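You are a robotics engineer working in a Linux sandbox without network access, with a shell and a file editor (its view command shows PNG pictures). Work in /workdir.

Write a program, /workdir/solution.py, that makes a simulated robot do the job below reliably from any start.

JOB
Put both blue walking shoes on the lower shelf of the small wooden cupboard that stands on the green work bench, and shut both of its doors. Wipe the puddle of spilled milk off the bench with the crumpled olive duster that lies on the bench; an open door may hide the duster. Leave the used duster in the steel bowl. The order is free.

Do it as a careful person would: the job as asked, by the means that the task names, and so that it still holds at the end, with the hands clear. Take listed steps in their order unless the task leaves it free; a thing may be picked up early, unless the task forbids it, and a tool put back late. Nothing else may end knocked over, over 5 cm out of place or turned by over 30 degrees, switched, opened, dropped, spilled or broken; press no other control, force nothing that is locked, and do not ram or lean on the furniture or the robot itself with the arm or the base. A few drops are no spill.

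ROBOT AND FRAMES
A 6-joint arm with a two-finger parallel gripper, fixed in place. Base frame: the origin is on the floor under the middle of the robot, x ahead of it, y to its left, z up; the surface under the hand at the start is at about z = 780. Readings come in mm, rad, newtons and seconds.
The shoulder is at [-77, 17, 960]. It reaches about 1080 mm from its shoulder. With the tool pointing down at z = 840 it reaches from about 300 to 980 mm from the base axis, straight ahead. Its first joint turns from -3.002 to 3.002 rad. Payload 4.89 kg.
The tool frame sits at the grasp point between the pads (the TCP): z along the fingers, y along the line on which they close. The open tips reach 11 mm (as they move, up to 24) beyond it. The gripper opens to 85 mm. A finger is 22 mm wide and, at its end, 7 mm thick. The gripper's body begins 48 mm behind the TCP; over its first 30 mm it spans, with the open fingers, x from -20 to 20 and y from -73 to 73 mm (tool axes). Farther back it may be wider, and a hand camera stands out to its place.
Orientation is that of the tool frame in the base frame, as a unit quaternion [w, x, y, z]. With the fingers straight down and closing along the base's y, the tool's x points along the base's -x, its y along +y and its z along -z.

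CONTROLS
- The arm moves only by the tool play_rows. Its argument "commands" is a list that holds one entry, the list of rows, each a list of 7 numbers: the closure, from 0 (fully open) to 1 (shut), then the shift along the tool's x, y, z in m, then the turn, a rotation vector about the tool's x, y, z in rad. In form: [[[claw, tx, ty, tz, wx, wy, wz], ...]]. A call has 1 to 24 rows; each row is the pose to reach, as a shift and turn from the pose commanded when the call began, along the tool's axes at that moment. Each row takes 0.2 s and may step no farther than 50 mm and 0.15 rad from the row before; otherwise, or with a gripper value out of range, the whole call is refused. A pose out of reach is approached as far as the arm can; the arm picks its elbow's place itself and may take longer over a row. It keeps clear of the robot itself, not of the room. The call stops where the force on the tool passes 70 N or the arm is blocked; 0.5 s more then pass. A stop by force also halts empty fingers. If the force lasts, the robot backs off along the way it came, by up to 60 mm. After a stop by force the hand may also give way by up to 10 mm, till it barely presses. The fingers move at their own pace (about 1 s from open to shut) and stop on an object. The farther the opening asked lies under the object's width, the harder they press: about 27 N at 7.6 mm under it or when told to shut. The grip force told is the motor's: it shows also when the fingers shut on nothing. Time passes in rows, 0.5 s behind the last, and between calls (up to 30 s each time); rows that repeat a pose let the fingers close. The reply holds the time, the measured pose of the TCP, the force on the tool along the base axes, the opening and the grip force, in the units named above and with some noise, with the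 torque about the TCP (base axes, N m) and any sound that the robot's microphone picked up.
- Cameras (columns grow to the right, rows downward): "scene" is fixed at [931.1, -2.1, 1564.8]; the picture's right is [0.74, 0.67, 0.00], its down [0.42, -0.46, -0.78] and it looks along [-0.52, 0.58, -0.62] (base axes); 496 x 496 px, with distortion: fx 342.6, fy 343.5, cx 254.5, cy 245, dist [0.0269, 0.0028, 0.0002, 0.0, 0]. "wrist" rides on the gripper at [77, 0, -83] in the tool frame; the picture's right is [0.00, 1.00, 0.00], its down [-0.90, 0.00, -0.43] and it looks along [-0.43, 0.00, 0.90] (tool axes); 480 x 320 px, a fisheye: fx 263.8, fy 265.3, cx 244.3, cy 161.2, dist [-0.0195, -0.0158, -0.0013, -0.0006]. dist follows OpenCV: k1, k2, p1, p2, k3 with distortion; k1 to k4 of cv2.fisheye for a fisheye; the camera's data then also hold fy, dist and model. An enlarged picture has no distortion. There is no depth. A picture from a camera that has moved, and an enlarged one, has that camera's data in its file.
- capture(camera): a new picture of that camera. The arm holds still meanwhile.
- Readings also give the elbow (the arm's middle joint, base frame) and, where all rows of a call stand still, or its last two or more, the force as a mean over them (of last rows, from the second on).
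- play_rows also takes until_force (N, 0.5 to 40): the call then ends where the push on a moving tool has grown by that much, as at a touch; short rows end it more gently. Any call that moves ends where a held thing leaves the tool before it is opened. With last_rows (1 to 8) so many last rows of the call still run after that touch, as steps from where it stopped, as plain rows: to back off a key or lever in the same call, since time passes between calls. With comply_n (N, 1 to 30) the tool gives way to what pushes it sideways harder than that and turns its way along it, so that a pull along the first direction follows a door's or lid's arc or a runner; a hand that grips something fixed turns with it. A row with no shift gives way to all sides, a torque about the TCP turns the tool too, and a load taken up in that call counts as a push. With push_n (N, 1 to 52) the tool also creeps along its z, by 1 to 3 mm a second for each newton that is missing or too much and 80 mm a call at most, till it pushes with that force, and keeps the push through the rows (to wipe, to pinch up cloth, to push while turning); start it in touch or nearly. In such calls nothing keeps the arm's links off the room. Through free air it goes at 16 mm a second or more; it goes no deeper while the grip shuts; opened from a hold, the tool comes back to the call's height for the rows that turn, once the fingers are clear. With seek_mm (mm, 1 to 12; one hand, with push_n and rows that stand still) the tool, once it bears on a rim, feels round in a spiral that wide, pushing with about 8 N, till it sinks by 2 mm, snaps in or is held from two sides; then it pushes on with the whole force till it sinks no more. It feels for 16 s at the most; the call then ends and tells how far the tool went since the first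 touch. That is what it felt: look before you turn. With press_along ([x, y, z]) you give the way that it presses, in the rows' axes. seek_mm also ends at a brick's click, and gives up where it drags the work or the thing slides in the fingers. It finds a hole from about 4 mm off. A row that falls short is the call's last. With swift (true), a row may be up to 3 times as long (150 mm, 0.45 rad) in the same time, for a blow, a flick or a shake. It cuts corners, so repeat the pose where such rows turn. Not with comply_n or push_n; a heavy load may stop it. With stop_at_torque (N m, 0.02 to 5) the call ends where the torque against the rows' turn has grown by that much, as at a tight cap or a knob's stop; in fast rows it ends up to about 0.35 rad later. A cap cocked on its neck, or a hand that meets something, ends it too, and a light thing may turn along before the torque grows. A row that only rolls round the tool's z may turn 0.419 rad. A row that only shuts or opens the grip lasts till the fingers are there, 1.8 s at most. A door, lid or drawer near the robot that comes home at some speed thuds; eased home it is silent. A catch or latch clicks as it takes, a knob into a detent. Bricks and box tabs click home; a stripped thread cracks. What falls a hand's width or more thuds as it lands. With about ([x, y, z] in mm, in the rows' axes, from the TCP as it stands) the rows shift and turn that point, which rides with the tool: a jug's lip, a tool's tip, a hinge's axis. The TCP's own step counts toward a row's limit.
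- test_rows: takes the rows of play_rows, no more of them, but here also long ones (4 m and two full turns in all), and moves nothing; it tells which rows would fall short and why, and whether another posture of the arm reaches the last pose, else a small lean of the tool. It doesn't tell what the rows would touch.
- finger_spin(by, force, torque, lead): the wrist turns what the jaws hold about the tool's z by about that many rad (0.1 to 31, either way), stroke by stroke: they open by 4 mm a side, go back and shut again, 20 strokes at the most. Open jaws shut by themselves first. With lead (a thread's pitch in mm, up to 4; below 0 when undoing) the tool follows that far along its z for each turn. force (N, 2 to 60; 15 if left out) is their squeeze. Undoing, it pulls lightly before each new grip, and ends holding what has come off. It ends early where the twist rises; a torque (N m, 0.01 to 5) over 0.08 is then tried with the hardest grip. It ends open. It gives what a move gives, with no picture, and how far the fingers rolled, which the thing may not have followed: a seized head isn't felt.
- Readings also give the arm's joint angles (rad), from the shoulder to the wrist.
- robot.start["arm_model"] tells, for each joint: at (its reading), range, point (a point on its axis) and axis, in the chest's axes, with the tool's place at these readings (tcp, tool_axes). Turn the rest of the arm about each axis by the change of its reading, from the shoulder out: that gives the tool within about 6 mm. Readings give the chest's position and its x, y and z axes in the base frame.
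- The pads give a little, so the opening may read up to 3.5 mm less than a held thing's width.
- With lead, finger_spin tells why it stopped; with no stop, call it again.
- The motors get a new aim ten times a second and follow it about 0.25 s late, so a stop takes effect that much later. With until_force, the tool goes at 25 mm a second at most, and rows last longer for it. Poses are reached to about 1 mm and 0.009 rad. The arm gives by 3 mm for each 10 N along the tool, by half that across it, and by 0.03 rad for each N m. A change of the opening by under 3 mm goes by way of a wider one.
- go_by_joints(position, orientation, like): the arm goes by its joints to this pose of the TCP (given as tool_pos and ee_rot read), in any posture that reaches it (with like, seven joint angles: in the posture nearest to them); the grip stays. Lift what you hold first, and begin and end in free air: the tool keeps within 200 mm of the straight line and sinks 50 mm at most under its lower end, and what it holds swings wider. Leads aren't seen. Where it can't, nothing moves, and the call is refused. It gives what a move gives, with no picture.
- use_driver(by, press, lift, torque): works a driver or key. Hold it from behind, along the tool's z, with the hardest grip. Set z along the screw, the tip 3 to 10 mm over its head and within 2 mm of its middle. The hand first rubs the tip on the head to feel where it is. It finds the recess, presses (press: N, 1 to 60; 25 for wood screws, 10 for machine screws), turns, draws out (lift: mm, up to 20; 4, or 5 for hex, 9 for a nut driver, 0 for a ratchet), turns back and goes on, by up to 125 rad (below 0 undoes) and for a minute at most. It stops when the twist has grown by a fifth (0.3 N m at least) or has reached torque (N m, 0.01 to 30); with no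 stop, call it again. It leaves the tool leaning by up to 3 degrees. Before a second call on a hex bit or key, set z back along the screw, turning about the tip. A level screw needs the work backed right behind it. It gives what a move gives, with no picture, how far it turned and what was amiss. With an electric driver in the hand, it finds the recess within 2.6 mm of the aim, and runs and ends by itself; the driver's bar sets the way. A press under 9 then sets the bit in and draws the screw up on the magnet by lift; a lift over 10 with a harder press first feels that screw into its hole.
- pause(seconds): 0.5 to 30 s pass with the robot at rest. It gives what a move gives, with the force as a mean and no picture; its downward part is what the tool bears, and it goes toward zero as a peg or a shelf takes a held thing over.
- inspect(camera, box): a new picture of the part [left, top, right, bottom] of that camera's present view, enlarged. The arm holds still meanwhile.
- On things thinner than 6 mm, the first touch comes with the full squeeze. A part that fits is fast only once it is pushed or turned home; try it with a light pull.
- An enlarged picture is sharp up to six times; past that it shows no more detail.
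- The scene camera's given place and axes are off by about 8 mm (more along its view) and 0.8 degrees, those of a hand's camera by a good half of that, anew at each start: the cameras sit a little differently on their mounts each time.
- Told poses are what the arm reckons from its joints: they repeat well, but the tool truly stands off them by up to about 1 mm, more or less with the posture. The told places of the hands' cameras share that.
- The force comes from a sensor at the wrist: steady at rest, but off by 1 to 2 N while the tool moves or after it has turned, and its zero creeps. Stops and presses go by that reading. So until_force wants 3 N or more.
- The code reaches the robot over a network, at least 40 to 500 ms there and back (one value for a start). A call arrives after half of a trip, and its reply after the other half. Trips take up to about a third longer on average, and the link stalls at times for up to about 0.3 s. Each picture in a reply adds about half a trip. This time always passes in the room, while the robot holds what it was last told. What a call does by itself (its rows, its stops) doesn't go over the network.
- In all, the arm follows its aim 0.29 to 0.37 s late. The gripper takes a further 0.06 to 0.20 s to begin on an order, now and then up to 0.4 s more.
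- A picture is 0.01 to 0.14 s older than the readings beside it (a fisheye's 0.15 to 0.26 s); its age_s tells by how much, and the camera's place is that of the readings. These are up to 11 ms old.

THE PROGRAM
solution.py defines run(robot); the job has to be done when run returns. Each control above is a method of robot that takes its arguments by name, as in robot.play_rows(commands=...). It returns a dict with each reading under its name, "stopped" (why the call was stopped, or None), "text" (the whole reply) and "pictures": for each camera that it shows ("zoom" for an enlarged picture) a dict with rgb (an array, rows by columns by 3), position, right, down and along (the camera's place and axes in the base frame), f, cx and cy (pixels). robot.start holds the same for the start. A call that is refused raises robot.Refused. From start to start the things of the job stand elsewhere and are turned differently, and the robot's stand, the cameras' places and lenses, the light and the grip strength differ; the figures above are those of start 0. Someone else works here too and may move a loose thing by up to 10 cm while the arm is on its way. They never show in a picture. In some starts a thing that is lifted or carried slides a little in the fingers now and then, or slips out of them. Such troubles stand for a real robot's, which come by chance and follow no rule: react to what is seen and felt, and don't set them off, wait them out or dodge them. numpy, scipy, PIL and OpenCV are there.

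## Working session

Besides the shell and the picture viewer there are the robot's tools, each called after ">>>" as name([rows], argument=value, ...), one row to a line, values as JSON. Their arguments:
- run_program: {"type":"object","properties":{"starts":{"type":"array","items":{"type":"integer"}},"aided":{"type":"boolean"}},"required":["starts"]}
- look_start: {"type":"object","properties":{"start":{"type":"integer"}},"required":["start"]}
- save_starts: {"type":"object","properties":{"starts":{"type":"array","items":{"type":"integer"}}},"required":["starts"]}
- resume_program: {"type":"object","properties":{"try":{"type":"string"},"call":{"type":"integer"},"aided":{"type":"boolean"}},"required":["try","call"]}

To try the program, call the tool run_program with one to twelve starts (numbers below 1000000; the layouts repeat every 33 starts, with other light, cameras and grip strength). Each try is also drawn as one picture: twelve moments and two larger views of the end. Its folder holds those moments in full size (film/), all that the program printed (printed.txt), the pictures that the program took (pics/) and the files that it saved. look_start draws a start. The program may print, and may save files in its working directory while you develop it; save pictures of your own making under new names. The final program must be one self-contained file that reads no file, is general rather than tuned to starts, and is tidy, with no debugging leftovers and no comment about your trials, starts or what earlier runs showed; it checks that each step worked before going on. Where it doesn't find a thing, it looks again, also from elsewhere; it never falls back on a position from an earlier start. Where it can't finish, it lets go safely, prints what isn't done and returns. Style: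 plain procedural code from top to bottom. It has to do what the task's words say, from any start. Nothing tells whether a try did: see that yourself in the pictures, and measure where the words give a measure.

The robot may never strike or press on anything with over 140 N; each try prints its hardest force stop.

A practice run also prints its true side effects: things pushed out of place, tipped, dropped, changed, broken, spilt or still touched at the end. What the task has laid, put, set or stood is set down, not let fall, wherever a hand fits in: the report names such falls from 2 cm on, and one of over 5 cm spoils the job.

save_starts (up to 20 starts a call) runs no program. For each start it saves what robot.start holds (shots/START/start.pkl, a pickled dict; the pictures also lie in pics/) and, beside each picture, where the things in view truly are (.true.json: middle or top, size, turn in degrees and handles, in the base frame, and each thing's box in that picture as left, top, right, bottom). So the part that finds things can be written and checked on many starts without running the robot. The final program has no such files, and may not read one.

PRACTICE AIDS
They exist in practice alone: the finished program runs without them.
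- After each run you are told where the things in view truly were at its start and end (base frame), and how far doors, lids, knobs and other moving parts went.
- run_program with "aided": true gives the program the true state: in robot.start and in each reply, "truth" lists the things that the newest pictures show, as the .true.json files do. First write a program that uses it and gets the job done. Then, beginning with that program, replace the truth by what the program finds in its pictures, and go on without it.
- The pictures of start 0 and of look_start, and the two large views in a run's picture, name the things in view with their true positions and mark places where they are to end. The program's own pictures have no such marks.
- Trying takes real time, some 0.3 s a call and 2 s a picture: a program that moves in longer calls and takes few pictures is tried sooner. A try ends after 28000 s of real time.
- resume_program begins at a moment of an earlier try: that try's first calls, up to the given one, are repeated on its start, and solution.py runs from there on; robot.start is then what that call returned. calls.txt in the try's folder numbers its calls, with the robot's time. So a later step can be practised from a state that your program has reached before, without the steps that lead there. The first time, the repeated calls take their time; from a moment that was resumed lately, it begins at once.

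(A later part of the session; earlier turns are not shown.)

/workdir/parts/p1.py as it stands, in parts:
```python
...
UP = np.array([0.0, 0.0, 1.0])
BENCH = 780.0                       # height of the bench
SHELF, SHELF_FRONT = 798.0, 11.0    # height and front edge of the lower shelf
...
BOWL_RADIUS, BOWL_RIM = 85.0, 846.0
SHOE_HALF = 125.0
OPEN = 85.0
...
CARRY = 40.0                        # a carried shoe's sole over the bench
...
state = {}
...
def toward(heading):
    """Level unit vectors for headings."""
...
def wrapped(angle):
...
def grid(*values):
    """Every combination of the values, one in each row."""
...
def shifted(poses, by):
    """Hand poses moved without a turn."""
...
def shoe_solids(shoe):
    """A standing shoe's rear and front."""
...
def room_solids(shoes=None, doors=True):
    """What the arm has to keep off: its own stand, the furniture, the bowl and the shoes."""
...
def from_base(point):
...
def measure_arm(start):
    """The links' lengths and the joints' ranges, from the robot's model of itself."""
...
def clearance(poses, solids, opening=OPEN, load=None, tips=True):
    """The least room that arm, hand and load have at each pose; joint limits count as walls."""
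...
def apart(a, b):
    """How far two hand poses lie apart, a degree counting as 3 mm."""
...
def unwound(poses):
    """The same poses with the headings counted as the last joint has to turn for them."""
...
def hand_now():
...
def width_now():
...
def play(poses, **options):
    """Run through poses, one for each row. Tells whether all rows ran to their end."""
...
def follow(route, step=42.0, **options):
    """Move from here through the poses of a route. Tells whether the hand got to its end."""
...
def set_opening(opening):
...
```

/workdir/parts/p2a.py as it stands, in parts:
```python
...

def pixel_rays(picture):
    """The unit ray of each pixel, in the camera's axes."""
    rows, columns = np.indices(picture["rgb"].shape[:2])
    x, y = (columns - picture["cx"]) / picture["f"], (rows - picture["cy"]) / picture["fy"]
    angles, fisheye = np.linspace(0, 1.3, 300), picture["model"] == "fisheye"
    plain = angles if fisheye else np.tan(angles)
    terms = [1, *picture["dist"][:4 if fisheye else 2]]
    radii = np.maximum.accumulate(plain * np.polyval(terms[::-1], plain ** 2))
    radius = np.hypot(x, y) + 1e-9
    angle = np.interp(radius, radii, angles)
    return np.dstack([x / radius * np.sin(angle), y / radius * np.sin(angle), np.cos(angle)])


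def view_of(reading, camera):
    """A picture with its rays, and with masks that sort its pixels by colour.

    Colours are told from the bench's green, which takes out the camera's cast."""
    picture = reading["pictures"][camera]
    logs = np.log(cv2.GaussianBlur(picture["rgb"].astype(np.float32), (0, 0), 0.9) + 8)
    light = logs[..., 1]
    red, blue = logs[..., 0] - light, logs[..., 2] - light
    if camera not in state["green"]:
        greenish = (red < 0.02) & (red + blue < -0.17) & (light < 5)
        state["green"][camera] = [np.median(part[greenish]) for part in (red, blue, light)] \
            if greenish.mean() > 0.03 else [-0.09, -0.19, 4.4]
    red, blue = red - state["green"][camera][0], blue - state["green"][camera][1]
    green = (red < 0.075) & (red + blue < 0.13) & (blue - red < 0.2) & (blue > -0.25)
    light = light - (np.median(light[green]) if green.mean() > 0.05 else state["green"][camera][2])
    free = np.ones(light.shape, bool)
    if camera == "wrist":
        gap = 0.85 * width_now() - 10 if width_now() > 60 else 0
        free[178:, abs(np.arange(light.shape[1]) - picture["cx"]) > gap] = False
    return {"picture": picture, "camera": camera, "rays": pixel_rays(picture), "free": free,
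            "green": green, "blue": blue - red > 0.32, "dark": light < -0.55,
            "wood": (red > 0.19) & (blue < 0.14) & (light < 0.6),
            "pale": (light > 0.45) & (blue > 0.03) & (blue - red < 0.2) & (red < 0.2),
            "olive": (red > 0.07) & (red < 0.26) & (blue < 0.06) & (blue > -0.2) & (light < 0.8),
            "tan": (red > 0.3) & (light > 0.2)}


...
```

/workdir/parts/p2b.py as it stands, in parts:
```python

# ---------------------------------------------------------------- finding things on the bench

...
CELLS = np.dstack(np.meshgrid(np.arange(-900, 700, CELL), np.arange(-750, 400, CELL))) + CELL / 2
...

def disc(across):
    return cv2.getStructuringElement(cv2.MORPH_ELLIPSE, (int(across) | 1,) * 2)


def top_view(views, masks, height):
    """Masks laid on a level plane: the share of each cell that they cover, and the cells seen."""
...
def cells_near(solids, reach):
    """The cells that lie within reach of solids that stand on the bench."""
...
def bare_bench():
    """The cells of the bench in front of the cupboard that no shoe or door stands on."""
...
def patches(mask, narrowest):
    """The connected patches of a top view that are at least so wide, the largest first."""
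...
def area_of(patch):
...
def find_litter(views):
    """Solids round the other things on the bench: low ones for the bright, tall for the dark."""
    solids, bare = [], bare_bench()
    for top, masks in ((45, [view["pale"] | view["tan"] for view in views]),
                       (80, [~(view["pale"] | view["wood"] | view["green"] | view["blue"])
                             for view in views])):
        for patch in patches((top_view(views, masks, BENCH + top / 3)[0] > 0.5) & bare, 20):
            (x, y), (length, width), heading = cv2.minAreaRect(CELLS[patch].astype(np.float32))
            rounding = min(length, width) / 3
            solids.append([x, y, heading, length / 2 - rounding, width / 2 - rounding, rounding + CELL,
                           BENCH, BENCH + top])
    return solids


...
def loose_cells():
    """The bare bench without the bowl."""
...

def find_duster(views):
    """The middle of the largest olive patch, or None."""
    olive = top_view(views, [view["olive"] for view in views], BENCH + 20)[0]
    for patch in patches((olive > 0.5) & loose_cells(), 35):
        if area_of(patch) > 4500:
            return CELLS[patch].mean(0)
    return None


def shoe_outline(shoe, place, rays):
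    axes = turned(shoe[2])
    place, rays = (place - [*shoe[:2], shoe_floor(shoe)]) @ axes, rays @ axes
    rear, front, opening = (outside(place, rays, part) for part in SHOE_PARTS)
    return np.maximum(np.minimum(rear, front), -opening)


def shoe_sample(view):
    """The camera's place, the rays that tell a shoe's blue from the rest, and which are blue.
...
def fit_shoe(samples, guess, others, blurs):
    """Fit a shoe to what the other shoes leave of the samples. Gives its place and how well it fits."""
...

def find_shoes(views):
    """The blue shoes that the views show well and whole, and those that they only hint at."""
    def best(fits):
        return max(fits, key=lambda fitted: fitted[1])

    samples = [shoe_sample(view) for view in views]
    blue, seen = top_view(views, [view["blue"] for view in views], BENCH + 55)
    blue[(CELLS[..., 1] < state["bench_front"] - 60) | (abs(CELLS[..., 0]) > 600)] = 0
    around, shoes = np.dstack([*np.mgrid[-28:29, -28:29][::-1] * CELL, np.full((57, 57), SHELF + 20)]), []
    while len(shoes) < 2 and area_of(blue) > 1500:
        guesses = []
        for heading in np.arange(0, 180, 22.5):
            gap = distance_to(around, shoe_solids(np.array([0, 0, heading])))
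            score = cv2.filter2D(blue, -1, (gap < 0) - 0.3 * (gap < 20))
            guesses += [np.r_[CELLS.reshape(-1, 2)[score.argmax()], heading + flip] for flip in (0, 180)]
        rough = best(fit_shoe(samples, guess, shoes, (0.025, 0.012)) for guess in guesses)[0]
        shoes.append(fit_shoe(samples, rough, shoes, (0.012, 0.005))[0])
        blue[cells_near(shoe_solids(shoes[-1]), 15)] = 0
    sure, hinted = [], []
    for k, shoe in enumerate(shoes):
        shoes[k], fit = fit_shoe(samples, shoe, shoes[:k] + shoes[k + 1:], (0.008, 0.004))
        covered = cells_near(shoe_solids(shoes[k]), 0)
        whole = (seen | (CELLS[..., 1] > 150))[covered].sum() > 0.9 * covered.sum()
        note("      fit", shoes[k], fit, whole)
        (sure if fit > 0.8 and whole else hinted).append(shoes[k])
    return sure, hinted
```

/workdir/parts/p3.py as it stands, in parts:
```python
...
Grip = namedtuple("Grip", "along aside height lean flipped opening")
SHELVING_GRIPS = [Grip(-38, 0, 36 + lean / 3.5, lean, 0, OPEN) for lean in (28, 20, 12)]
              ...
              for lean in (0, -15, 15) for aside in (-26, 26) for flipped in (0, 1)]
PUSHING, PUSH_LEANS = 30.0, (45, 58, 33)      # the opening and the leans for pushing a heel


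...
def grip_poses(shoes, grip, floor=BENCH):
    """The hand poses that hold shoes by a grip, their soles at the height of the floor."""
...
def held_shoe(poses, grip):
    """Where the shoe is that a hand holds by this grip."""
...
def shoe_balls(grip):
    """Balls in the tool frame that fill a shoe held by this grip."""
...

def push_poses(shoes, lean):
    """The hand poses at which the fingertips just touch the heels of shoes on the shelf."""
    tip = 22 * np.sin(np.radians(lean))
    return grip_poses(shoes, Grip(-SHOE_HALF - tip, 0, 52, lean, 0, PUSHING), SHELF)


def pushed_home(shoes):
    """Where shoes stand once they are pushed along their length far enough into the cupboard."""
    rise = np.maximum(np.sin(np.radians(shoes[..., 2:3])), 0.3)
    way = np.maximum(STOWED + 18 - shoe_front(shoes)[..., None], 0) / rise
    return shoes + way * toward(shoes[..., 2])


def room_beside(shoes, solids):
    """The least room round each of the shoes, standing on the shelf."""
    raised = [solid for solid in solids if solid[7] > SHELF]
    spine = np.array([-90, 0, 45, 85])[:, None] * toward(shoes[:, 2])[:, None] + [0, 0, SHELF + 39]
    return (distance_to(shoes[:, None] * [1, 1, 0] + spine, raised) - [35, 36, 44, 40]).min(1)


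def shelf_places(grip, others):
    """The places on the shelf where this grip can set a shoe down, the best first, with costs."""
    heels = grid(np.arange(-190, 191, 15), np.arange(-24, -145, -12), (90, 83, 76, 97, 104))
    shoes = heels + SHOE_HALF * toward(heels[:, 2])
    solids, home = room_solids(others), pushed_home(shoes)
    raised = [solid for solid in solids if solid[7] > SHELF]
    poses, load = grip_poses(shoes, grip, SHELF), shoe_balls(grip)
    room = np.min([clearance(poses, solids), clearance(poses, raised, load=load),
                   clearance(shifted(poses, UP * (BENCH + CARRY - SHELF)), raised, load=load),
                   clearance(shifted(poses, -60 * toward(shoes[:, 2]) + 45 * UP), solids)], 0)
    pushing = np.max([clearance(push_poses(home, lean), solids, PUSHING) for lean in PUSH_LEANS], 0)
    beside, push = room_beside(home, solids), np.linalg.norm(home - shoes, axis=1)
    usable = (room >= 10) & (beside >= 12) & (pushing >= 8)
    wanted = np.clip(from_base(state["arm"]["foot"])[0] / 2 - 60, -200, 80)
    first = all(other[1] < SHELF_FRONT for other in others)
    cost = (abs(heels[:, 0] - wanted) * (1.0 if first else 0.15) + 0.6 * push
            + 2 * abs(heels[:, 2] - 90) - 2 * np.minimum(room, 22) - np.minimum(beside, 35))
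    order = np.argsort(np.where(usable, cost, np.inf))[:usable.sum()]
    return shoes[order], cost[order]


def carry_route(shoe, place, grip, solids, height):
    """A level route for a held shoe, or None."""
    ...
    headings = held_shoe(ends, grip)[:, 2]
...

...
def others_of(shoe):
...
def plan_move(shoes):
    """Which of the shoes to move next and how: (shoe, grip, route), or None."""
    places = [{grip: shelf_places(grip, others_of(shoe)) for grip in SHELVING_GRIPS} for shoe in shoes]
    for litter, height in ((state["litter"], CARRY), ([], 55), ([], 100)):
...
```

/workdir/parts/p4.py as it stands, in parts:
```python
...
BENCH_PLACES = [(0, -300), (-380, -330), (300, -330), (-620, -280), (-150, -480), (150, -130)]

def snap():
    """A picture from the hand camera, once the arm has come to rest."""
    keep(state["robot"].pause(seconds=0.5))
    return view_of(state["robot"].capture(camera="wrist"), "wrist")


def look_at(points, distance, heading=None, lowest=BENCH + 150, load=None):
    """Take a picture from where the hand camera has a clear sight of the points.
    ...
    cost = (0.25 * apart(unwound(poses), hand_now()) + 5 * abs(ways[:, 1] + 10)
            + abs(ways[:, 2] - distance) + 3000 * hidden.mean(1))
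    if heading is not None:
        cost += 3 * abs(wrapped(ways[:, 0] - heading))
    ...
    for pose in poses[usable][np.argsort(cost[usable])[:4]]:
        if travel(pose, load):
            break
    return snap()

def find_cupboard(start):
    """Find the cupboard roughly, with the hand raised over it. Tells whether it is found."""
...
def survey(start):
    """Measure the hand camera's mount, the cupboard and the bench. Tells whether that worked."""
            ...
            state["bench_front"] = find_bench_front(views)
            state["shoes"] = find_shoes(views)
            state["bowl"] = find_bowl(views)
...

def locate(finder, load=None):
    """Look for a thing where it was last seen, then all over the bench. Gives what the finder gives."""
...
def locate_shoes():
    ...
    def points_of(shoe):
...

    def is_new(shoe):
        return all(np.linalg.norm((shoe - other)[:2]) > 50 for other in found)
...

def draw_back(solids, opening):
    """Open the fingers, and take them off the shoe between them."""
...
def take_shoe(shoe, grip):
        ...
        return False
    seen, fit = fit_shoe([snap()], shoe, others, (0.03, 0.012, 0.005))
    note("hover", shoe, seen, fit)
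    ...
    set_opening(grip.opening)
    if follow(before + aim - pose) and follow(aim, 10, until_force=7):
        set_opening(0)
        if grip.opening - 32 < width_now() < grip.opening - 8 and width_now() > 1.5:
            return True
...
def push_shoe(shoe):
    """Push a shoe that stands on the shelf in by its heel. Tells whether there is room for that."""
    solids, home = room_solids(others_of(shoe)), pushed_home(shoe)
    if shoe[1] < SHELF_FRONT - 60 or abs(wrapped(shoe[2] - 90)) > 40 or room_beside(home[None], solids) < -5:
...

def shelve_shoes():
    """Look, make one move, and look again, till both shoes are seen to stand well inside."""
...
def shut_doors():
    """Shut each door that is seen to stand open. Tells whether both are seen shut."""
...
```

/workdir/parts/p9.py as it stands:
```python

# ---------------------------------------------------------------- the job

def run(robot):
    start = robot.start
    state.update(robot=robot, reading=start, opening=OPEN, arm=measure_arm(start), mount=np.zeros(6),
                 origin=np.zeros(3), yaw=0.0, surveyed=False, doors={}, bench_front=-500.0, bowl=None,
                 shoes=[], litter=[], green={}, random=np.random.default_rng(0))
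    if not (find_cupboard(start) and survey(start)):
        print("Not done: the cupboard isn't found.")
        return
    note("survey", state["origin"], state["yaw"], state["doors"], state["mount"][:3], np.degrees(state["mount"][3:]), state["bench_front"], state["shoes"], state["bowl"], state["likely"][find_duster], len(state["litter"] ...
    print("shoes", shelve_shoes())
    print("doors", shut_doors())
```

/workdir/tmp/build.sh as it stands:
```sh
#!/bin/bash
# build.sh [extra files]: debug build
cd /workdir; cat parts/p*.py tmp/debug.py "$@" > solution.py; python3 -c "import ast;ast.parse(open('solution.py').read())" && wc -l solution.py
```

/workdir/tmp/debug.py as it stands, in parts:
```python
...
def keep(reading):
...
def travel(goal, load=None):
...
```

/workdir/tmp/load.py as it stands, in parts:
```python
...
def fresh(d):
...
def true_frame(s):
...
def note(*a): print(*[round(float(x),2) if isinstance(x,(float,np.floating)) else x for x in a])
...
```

View /workdir/tmp/a.png

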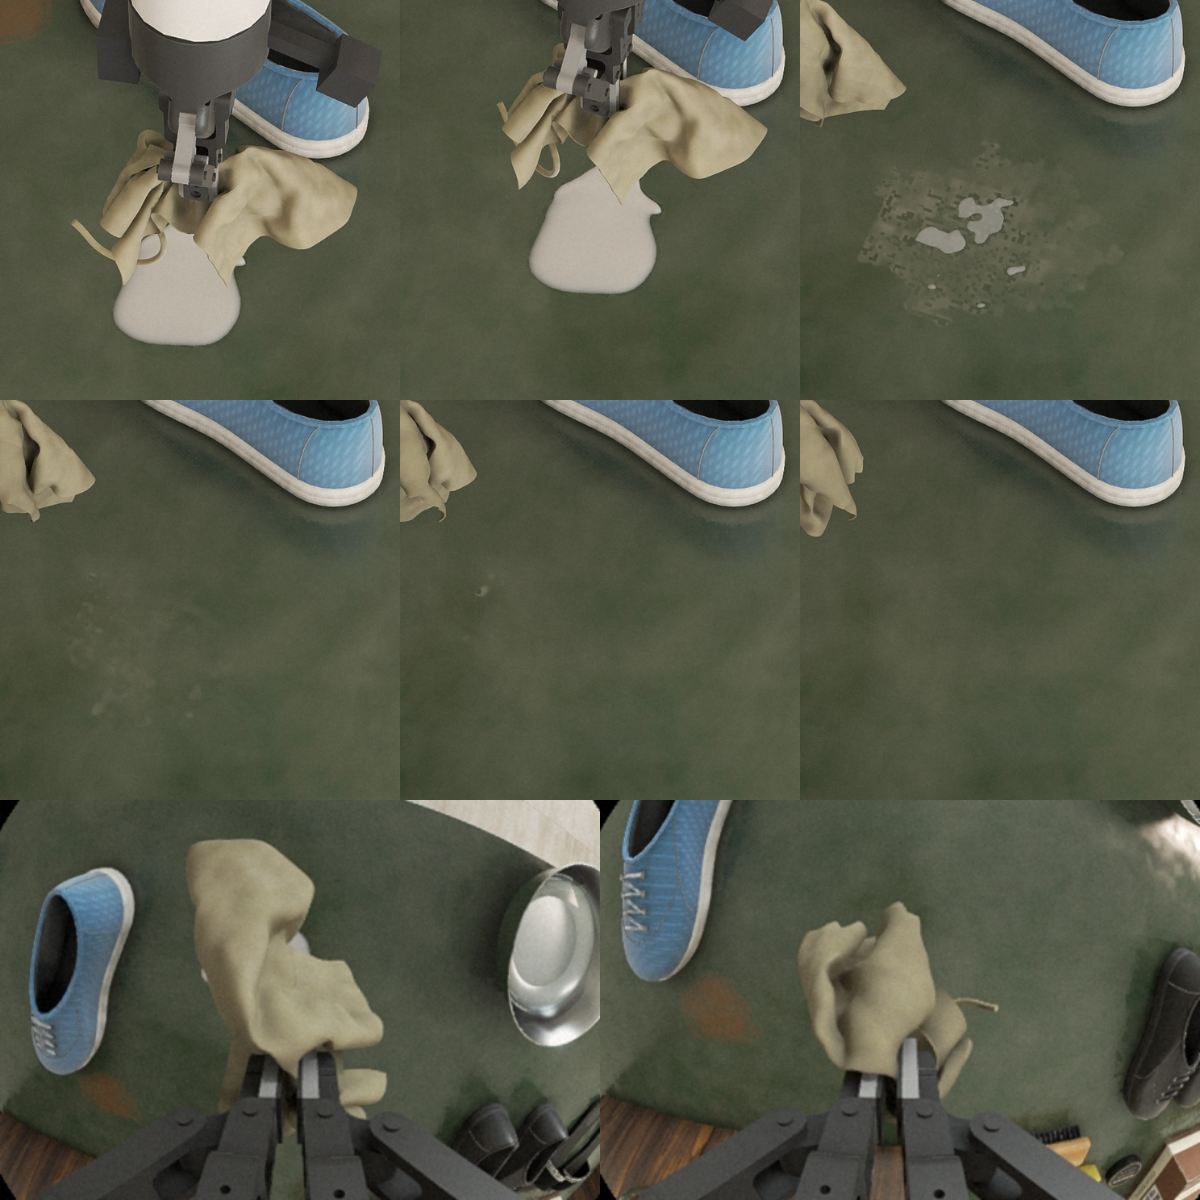

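```bash
cd /workdir && python3 - <<'EOF'
import re
def sub(f,a,b):
    s=open(f).read(); assert s.count(a)==1,(f,a,s.count(a)); open(f,'w').write(s.replace(a,b))
def between(f,a,b,new):
    s=open(f).read(); i=s.index(a); j=s.index(b,i) if b else len(s); open(f,'w').write(s[:i]+new+s[j:])

# ---- p2
sub('parts/p2b.py','''        note("      fit", shoes[k], fit, whole)
''','')
sub('parts/p2b.py','''        shoes.append(fit_shoe(samples, rough, shoes, (0.012, 0.005))[0])
        blue[cells_near(shoe_solids(shoes[-1]), 15)] = 0
''','''        shoe = fit_shoe(samples, rough, shoes, (0.012, 0.005))[0]
        if not stands_apart(shoe, shoes):
            break
        shoes.append(shoe)
        blue[cells_near(shoe_solids(shoe), 15)] = 0
''')
sub('parts/p2b.py','''def find_shoes(views):''','''def stands_apart(shoe, others):
    return all(np.linalg.norm((shoe - other)[:2]) > 50 for other in others)


def find_shoes(views):''')
sub('parts/p2b.py','''[~(view["pale"] | view["wood"] | view["green"] | view["blue"])
                             for view in views])):''','''[~(view["pale"] | view["wood"] | view["green"] | view["blue"] | view["olive"])
                             for view in views])):''')
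between('parts/p2b.py','def find_duster','def shoe_outline','''def find_smears(views, puddle):
    """The cells round the puddle's place that still show milk; None if too few are seen."""
    milk, seen = top_view(views, [view["smear"] for view in views], BENCH)
    zone = loose_cells() & (np.linalg.norm(CELLS - puddle.mean(0), axis=2) < 110)
    return CELLS[zone & (milk > 0.3)] if seen[zone].mean() > 0.9 else None


def find_duster(views):
    """The cells of the largest olive patch, or None."""
    olive = top_view(views, [view["olive"] for view in views], BENCH + 25)[0]
    for patch in patches((olive > 0.5) & bare_bench(), 35):
        if area_of(patch) > 4500:
            return CELLS[patch]
    return None


''')
sub('parts/p2a.py','''    return {"picture": picture, "camera": camera, "rays": pixel_rays(picture), "free": free,
            "green": green, "blue": blue - red > 0.32, "dark": light < -0.55,
            "wood": (red > 0.19) & (blue < 0.14) & (light < 0.6),
            "pale": (light > 0.45) & (blue > 0.03) & (blue - red < 0.2) & (red < 0.2),
''','''    pale = (light > 0.45) & (blue > 0.03) & (blue - red < 0.2) & (red < 0.2)
    standing_out = cv2.morphologyEx(light, cv2.MORPH_TOPHAT, disc(25)) > 0.22
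    return {"picture": picture, "camera": camera, "rays": pixel_rays(picture), "free": free,
            "green": green, "blue": blue - red > 0.32, "dark": light < -0.55,
            "wood": (red > 0.19) & (blue < 0.14) & (light < 0.6),
            "pale": pale, "smear": pale | standing_out & (light > 0.2) & (red < 0.15),
''')
s=open('parts/p2b.py').read()
d='''def disc(across):
    return cv2.getStructuringElement(cv2.MORPH_ELLIPSE, (int(across) | 1,) * 2)


'''
open('parts/p2b.py','w').write(s.replace(d,''))
sub('parts/p2a.py','def pixel_rays(',d+'def pixel_rays(')

# ---- p3
sub('parts/p3.py','''PUSHING, PUSH_LEANS = 30.0, (45, 58, 33)      # the opening and the leans for pushing a heel
''','''PUSHES = [Grip(-SHOE_HALF - 22 * np.sin(np.radians(lean)), 0, 50, lean, 0, 30.0) for lean in (45, 58, 33)]
''')
between('parts/p3.py','def push_poses','def pushed_home','')
sub('parts/p3.py','def room_beside(','''def push_way(shoes, push):
    """The hand poses at the start, middle and end of pushing shoes home by their heels.

    The way rises, since fingers that hold a heel down make the sole jam."""
    floor = np.interp(shoes[..., 1], [0, 40], [SHELF - 12, SHELF])
    start = grip_poses(shoes - 35 * toward(shoes[..., 2]), push, 0)
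    start[..., 2] += floor
    return np.linspace(start, grip_poses(pushed_home(shoes), push, SHELF + 14), 3)


def room_to_push(shoes, solids):
    """For each of the pushes and each of the shoes, the least room that the arm has."""
    return np.array([np.min([clearance(poses, solids, push.opening) for poses in push_way(shoes, push)], 0)
                     for push in PUSHES])


def room_beside(''')
between('parts/p3.py','def shelf_places','def carry_route','''def shelf_places(others):
    """For each shelving grip: where it can set a shoe down, the best place first, and the costs."""
    heels = grid(np.arange(-190, 191, 15), np.arange(-24, -145, -12), (90, 83, 76, 97, 104))
    shoes, solids = heels + SHOE_HALF * toward(heels[:, 2]), room_solids(others)
    raised = [solid for solid in solids if solid[7] > SHELF]
    home = pushed_home(shoes)
    beside = room_beside(home, solids)
    wanted = np.clip(from_base(state["arm"]["foot"])[0] / 2 - 60, -200, 80)
    first = all(other[1] < SHELF_FRONT for other in others)
    costs = (abs(heels[:, 0] - wanted) * (1.0 if first else 0.15) + 2 * abs(heels[:, 2] - 90)
             + 0.6 * np.linalg.norm(home - shoes, axis=1) - np.minimum(beside, 35))
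    usable = (beside >= 12) & (room_to_push(shoes, solids).max(0) >= 8)
    shoes, costs, places = shoes[usable], costs[usable], {}
    for grip in SHELVING_GRIPS:
        poses, load = grip_poses(shoes, grip, SHELF), shoe_balls(grip)
        room = np.min([clearance(poses, solids), clearance(poses, raised, load=load),
                       clearance(shifted(poses, UP * (BENCH + CARRY - SHELF)), raised, load=load),
                       clearance(shifted(poses, -60 * toward(shoes[:, 2]) + 45 * UP), solids)], 0)
        cost = np.where(room >= 10, costs - 2 * np.minimum(room, 22), np.inf)
        order = np.argsort(cost)[:np.isfinite(cost).sum()]
        places[grip] = shoes[order], cost[order]
    return places


''')
sub('parts/p3.py','places = [{grip: shelf_places(grip, others_of(shoe)) for grip in SHELVING_GRIPS} for shoe in shoes]','places = [shelf_places(others_of(shoe)) for shoe in shoes]')

# ---- p4
sub('parts/p4.py','''def snap():
    """A picture from the hand camera, once the arm has come to rest."""
    keep(state["robot"].pause(seconds=0.5))
    return view_of(state["robot"].capture(camera="wrist"), "wrist")
''','''def snap(load=None):
    """A picture from the hand camera, once the arm is at rest; a held duster is masked out."""
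    keep(state["robot"].pause(seconds=0.5))
    view = view_of(state["robot"].capture(camera="wrist"), "wrist")
    if load is not None:
        cloth = ndimage.binary_opening(view["olive"] | view["wood"], disc(5))
        view["free"] &= ~ndimage.binary_dilation(cloth, disc(17))
    return view
''')
sub('parts/p4.py','''            + abs(ways[:, 2] - distance) + 3000 * hidden.mean(1))''','''            + abs(ways[:, 2] - distance) + 3000 * hidden.mean(1)
            + 300 * (apart(unwound(poses), hand_now()) < 80))''')
sub('parts/p4.py','''        if travel(pose, load):
            break
    return snap()''','''        if travel(pose, load):
            break
    return snap(load)''')
sub('parts/p4.py','''state["shoes"] = find_shoes(views)''','''state["shoes"] = sum(find_shoes(views), [])''')
between('parts/p4.py','def locate(finder','# ------------','''def middle_of(cells):
    return np.reshape(cells, (-1, 2)).mean(0)


def locate(finder, load=None):
    """Look for a thing where it was last seen, then all over the bench, till two looks agree."""
    def look(place):
        return finder([look_at([*middle_of(place), BENCH + 20], 430, lowest=BENCH + 230, load=load)])

    last = state["likely"][finder]
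    for place in ([] if last is None else [last, last]) + BENCH_PLACES:
        for _ in range(3):
            place = look(place)
            if place is None:
                break
            if last is not None and np.linalg.norm(middle_of(place) - middle_of(last)) < 30:
                state["likely"][finder] = place
                return place
            last = place
    return None


''')
between('parts/p4.py','    def is_new(shoe)','def draw_back','''    found, hints = [], 0
    shelf = [np.array([x, 150, 90]) for x in (-120, 120)]
    bench = [np.array([x, y, 90]) for x, y in BENCH_PLACES]
    places = sorted(state["shoes"], key=lambda shoe: -shoe[1]) + bench[:3] + shelf + bench[3:]
    while places and len(found) < 2:
        place = places.pop(0)
        if stands_apart(place, found):
            sure, hinted = find_shoes([look_at(points_of(place), 500)])
            found += [shoe for shoe in sure if stands_apart(shoe, found)]
            hinted = [shoe for shoe in hinted if stands_apart(shoe, found) and hints < 6]
            places, hints = hinted + places, hints + len(hinted)
    state["shoes"] = found[:2] if len(found) >= 2 else state["shoes"]
    return len(found) >= 2


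''')
sub('parts/p4.py','fit_shoe([snap()], shoe, others, (0.03, 0.012, 0.005))','fit_shoe([shoe_sample(snap())], shoe, others, (0.03, 0.012, 0.005))')
sub('parts/p4.py','''follow(aim, 10, until_force=7):
''','''follow(aim, 10, until_force=7):
        note("at grip", *fit_shoe([shoe_sample(snap())], seen, others, (0.08, 0.03)))
''')
between('parts/p4.py','    solids, home = room_solids(others_of(shoe)), pushed_home(shoe)','def shelve_shoes','''    solids = room_solids(others_of(shoe))
    rooms = room_to_push(shoe, solids)[:, 0].clip(max=15)
    if shoe[1] < SHELF_FRONT - 60 or abs(wrapped(shoe[2] - 90)) > 40 or rooms.max() < 3 \\
            or room_beside(pushed_home(shoe)[None], solids) < -5:
        return False
    push = PUSHES[rooms.argmax()]
    start, _, end = push_way(shoe, push)
    set_opening(push.opening)
    if travel(start):
        follow(end, 10, until_force=10)
        state["shoes"] = others_of(shoe) + [held_shoe(hand_now(), push)]
        follow(start) or follow(start)
    set_opening(OPEN)
    return True


''')
open('parts/p5.py','w').write('''

# ---------------------------------------------------------------- the duster

HANGING = np.array([[0.0, 0.0, 70.0, 65.0]])     # a ball in the tool frame round the held duster
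OVER_BENCH, OVER_BOWL = BENCH + 165, BOWL_RIM + 160


def pointing_down(points, solids, opening):
    """The heading and tilt with which the hand, pointing about down, has room at all the points."""
    ways = grid(np.arange(0, 360, 15), (0, -10, 10, -20, 20))
    poses = [unwound(np.column_stack([np.tile(point, (len(ways), 1)), ways])) for point in points]
    room = np.min([clearance(each, solids, opening, tips=False) for each in poses], 0)
    cost = 0.03 * apart(poses[0], hand_now()) + 2 * abs(ways[:, 1]) - 4 * np.minimum(room, 24)
    note("down", ways[cost.argmin()], room[cost.argmin()])
    return ways[cost.argmin()]


def move_to_height(height, step=42.0, **options):
    pose = hand_now()
    pose[2] = height
    return follow(pose, step, **options)


def holds_duster():
    return state["opening"] == 0 and width_now() > 0.8


def take_duster():
    """Pinch the duster up by its middle, unless it is held. Tells whether the fingers hold it."""
    for _ in range(6):
        if holds_duster():
            return True
        set_opening(OPEN)
        cells = locate(find_duster)
        if cells is None:
            return False
        middle = middle_of(cells)
        way = pointing_down([[*middle, BENCH + 190], [*middle, BENCH + 15]],
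                            room_solids() + state["litter"], OPEN)
        if not travel([*middle, BENCH + 190, *way]):
            continue
        cells = find_duster([snap()])
        note("duster", middle, cells is not None and middle_of(cells))
        if cells is None or np.linalg.norm(middle_of(cells) - middle) > 25:
            continue
        if follow([*middle_of(cells), BENCH + 90, *way]) and move_to_height(BENCH + 15, 12, until_force=12):
            move_to_height(BENCH + 26)
            set_opening(0)
        move_to_height(OVER_BENCH, 25)
        note("pinched", width_now())
    return holds_duster()


def spiral(middle, radius):
    """Points that wind from a middle out to a radius and once round there, clear of the bowl."""
    angle, points = 0.0, []
    while 12 + 3.2 * (angle - 7) < radius:
        out = min(12 + 3.2 * angle, radius)
        points.append(middle + out * toward(np.degrees(angle))[:2])
        angle += 12 / out
    away = np.array(points) - state["bowl"]
    far = np.linalg.norm(away, axis=1, keepdims=True)
    points = state["bowl"] + away * np.maximum((BOWL_RADIUS + 35) / far, 1)
    return np.maximum(points, [-np.inf, state["bench_front"] + 40])


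def rub(cells, rounds):
    """Press the duster on the bench and rub it over the cells. Tells whether all of that went well."""
    middle = (cells.min(0) + cells.max(0)) / 2
    radius = np.clip(np.linalg.norm(cells - middle, axis=1).max(), 30, 80)
    points = np.vstack([part for _ in range(rounds)
                        for part in (spiral(middle, radius), spiral(middle, radius + 12)[::-1])])
    places = [[*points[0], OVER_BENCH]] + [[*point, BENCH + 26] for point in points[::len(points) // 25]]
    way = pointing_down(places, room_solids(), 0)
    if not travel([*places[0], *way], HANGING):
        return False
    done = move_to_height(BENCH + 45, 30) and holds_duster()
    if done:
        move_to_height(BENCH + 15, 6, until_force=4)
        height = hand_now()[2]
        note("rub", middle, radius, height, len(points))
        done = height < BENCH + 42 and play([[*point, height, *way] for point in points], push_n=4)
    move_to_height(OVER_BENCH, 30)
    return done and holds_duster()


def wipe_puddle():
    """Wipe, look, and wipe again where milk is left. Tells whether the bench is seen clean."""
    puddle = locate(find_puddle)
    if puddle is None:
        return False
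    note("puddle", middle_of(puddle), len(puddle), "bowl", state["bowl"])
    milk, rounds = puddle, 2
    for attempt in range(6):
        if not take_duster():
            return False
        if milk is None or rub(milk, rounds):
            view = look_at([*middle_of(puddle), BENCH], 380, hand_now()[3] + 40 * attempt, BENCH + 200, HANGING)
            milk, rounds = find_smears([view], puddle), 1
            note("milk", milk is not None and (len(milk), middle_of(milk) if len(milk) else ""))
            if milk is not None and len(milk) < 2:
                return True
    return False


def set_down(lowest):
    """Lower what the fingers hold till it rests, let go of it, and lift the hand."""
    move_to_height(lowest, 8, until_force=4)
    set_opening(min(width_now() + 40, OPEN))
    move_to_height(OVER_BOWL, 15)
    set_opening(OPEN)


def lies_in_bowl():
    """Look whether the duster lies in the bowl."""
    state["likely"][find_duster] = state["bowl"]
    cells = locate(find_duster)
    if cells is None:
        return False
    share = (np.linalg.norm(cells - state["bowl"], axis=1) < BOWL_RADIUS + 5).mean()
    note("in bowl", share, middle_of(cells), len(cells))
    return share > 0.9


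def stow_duster():
    """Lay the duster in the bowl. Tells whether it is seen to lie there."""
    for _ in range(4):
        if not take_duster():
            return False
        bowl = locate(find_bowl, HANGING)
        note("bowl", bowl)
        if bowl is None:
            return False
        state["bowl"] = bowl
        beside = [solid for solid in room_solids() if solid[7] != BOWL_RIM]
        way = pointing_down([[*bowl, OVER_BOWL], [*bowl, BENCH + 30]], beside, 45)
        if travel([*bowl, OVER_BOWL, *way], HANGING) and holds_duster():
            move_to_height(BOWL_RIM + 40, 12)
            set_down(BENCH + 36)
            return lies_in_bowl()
    return False
''')
open('parts/p9.py','w').write('''

# ---------------------------------------------------------------- the job

def run(robot):
    start = robot.start
    state.update(robot=robot, reading=start, opening=OPEN, arm=measure_arm(start), mount=np.zeros(6),
                 origin=np.zeros(3), yaw=0.0, surveyed=False, doors={}, bench_front=-500.0, bowl=None,
                 shoes=[], litter=[], green={}, random=np.random.default_rng(0))
    if not (find_cupboard(start) and survey(start)):
        print("Not done: the cupboard isn't found.")
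        return
    note("survey", state["origin"], state["yaw"], *state["doors"].values(), state["mount"][:3], np.degrees(state["mount"][3:]), state["bench_front"], state["shoes"], state["bowl"], len(state["litter"]))
    shoes = shelve_shoes()
    print("shoes", shoes)
    print("doors", shoes and shut_doors())
    set_opening(OPEN)
    state["bowl"] = locate(find_bowl)
    if state["bowl"] is not None:
        print("milk", wipe_puddle())
        print("bowl", stow_duster())
''')
EOF
python3 - <<'EOF'
exec(open('/workdir/tmp/load.py').read())
d=true_frame(0)[0]; fresh(d); print(state['arm'])
EOF
(python3 tmp/plantest.py $(seq 0 2 32) > tmp/pa.txt 2>&1 & python3 tmp/plantest.py $(seq 1 2 31) > tmp/pb.txt 2>&1; wait); cat tmp/pa.txt tmp/pb.txt | awk '/foot/{printf "\n%s:",$1;next} /FAIL|Error/{printf " %s",$0;next} {for(i=1;i<=NF;i++) if($i=="heel") h=$(i+1); printf " [h%s %s %s]",h,$(NF-1),$NF}'
```

```text
{'foot': array([ 60.1,   0. , 959.9]), 'upper': np.float64(425.0122305882934), 'fore': np.float64(392.0133613591449), 'side': np.float64(134.03270999999998), 'link': np.float64(99.99128000000003), 'hand': np.float64(242.08015999999998), 'range': array([[-3. ,  3. ],
       [-1.7,  2. ],
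       [ 0. ,  2.9],
       [-1.2,  4.8],
       [-3. ,  3. ],
       [-3.1,  3.1]])}

0: [h-96 z40 0.8s] [h-121 z40 0.3s]
2: [h-60 z40 1.1s] [h-48 z40 0.5s]
4: [h-48 z40 1.0s] [h-84 z40 0.3s]
6: [h-36 z40 1.1s] [h-48 z40 0.4s]
8: [h-48 z40 1.2s] [h-273 z40 2.1s] [h-48 z40 0.3s]
10: [h-240 z40 4.0s] [h-48 z40 0.7s] [h-240 z40 1.4s] [h-48 z40 0.3s]
12: [h-48 z40 0.7s] [h-84 z40 0.3s]
14: [h-48 z40 1.0s] [h-48 z40 0.4s]
16: [h-84 z40 0.9s] [h-273 z40 2.5s] [h-48 z40 0.3s]
18: [h-48 z40 0.9s] [h-48 z40 0.4s]
20: [h-48 z40 1.3s] [h-48 z40 0.4s]
22: [h-48 z40 0.9s] [h-48 z40 0.4s]
24: [h-48 z40 0.9s] [h-240 z40 2.2s] [h-48 z40 0.3s]
26: [h-48 z40 0.9s] [h-273 z40 2.4s] [h-48 z40 0.4s]
28: [h-48 z40 1.0s] [h-273 z40 2.1s] [h-48 z40 0.4s]
30: [h-48 z40 0.8s] [h-60 z40 0.4s]
32: [h-48 z40 1.1s] [h-273 z40 1.8s] [h-48 z40 0.4s]
1: [h-48 z40 1.0s] [h-84 z40 0.5s]
3: [h-48 z40 1.1s] [h-48 z40 0.5s]
5: [h-60 z40 1.0s] [h-48 z40 0.5s]
7: [h-48 z40 0.9s] [h-48 z40 0.3s]
9: [h-48 z40 1.5s] [h-48 z40 0.4s]
11: [h-48 z40 0.7s] [h-48 z40 0.3s]
13: [h-48 z40 0.9s] [h-48 z40 0.4s]
15: [h-240 z40 6.6s] [h-48 z40 1.1s] [h-60 z40 0.4s]
17: [h-48 z40 1.1s] [h-48 z40 0.4s]
19: [h-48 z40 0.8s] [h-240 z40 2.1s] [h-48 z40 0.3s]
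21: [h-48 z40 1.0s] [h-240 z40 2.7s] [h-48 z40 0.4s]
23: [h-48 z40 1.2s] [h-48 z40 0.5s]
25: [h-48 z40 1.0s] [h-273 z40 2.2s] [h-48 z40 0.3s]
27: [h-240 z40 17.6s] [h-48 z40 0.8s] [h-48 z40 0.4s]
29: [h-48 z40 1.2s] [h-48 z40 0.5s]
31: [h-48 z40 0.9s] [h-84 z40 0.3s]
```

```bash
cd /workdir && bash tmp/build.sh
```

```text
1492 solution.py
```

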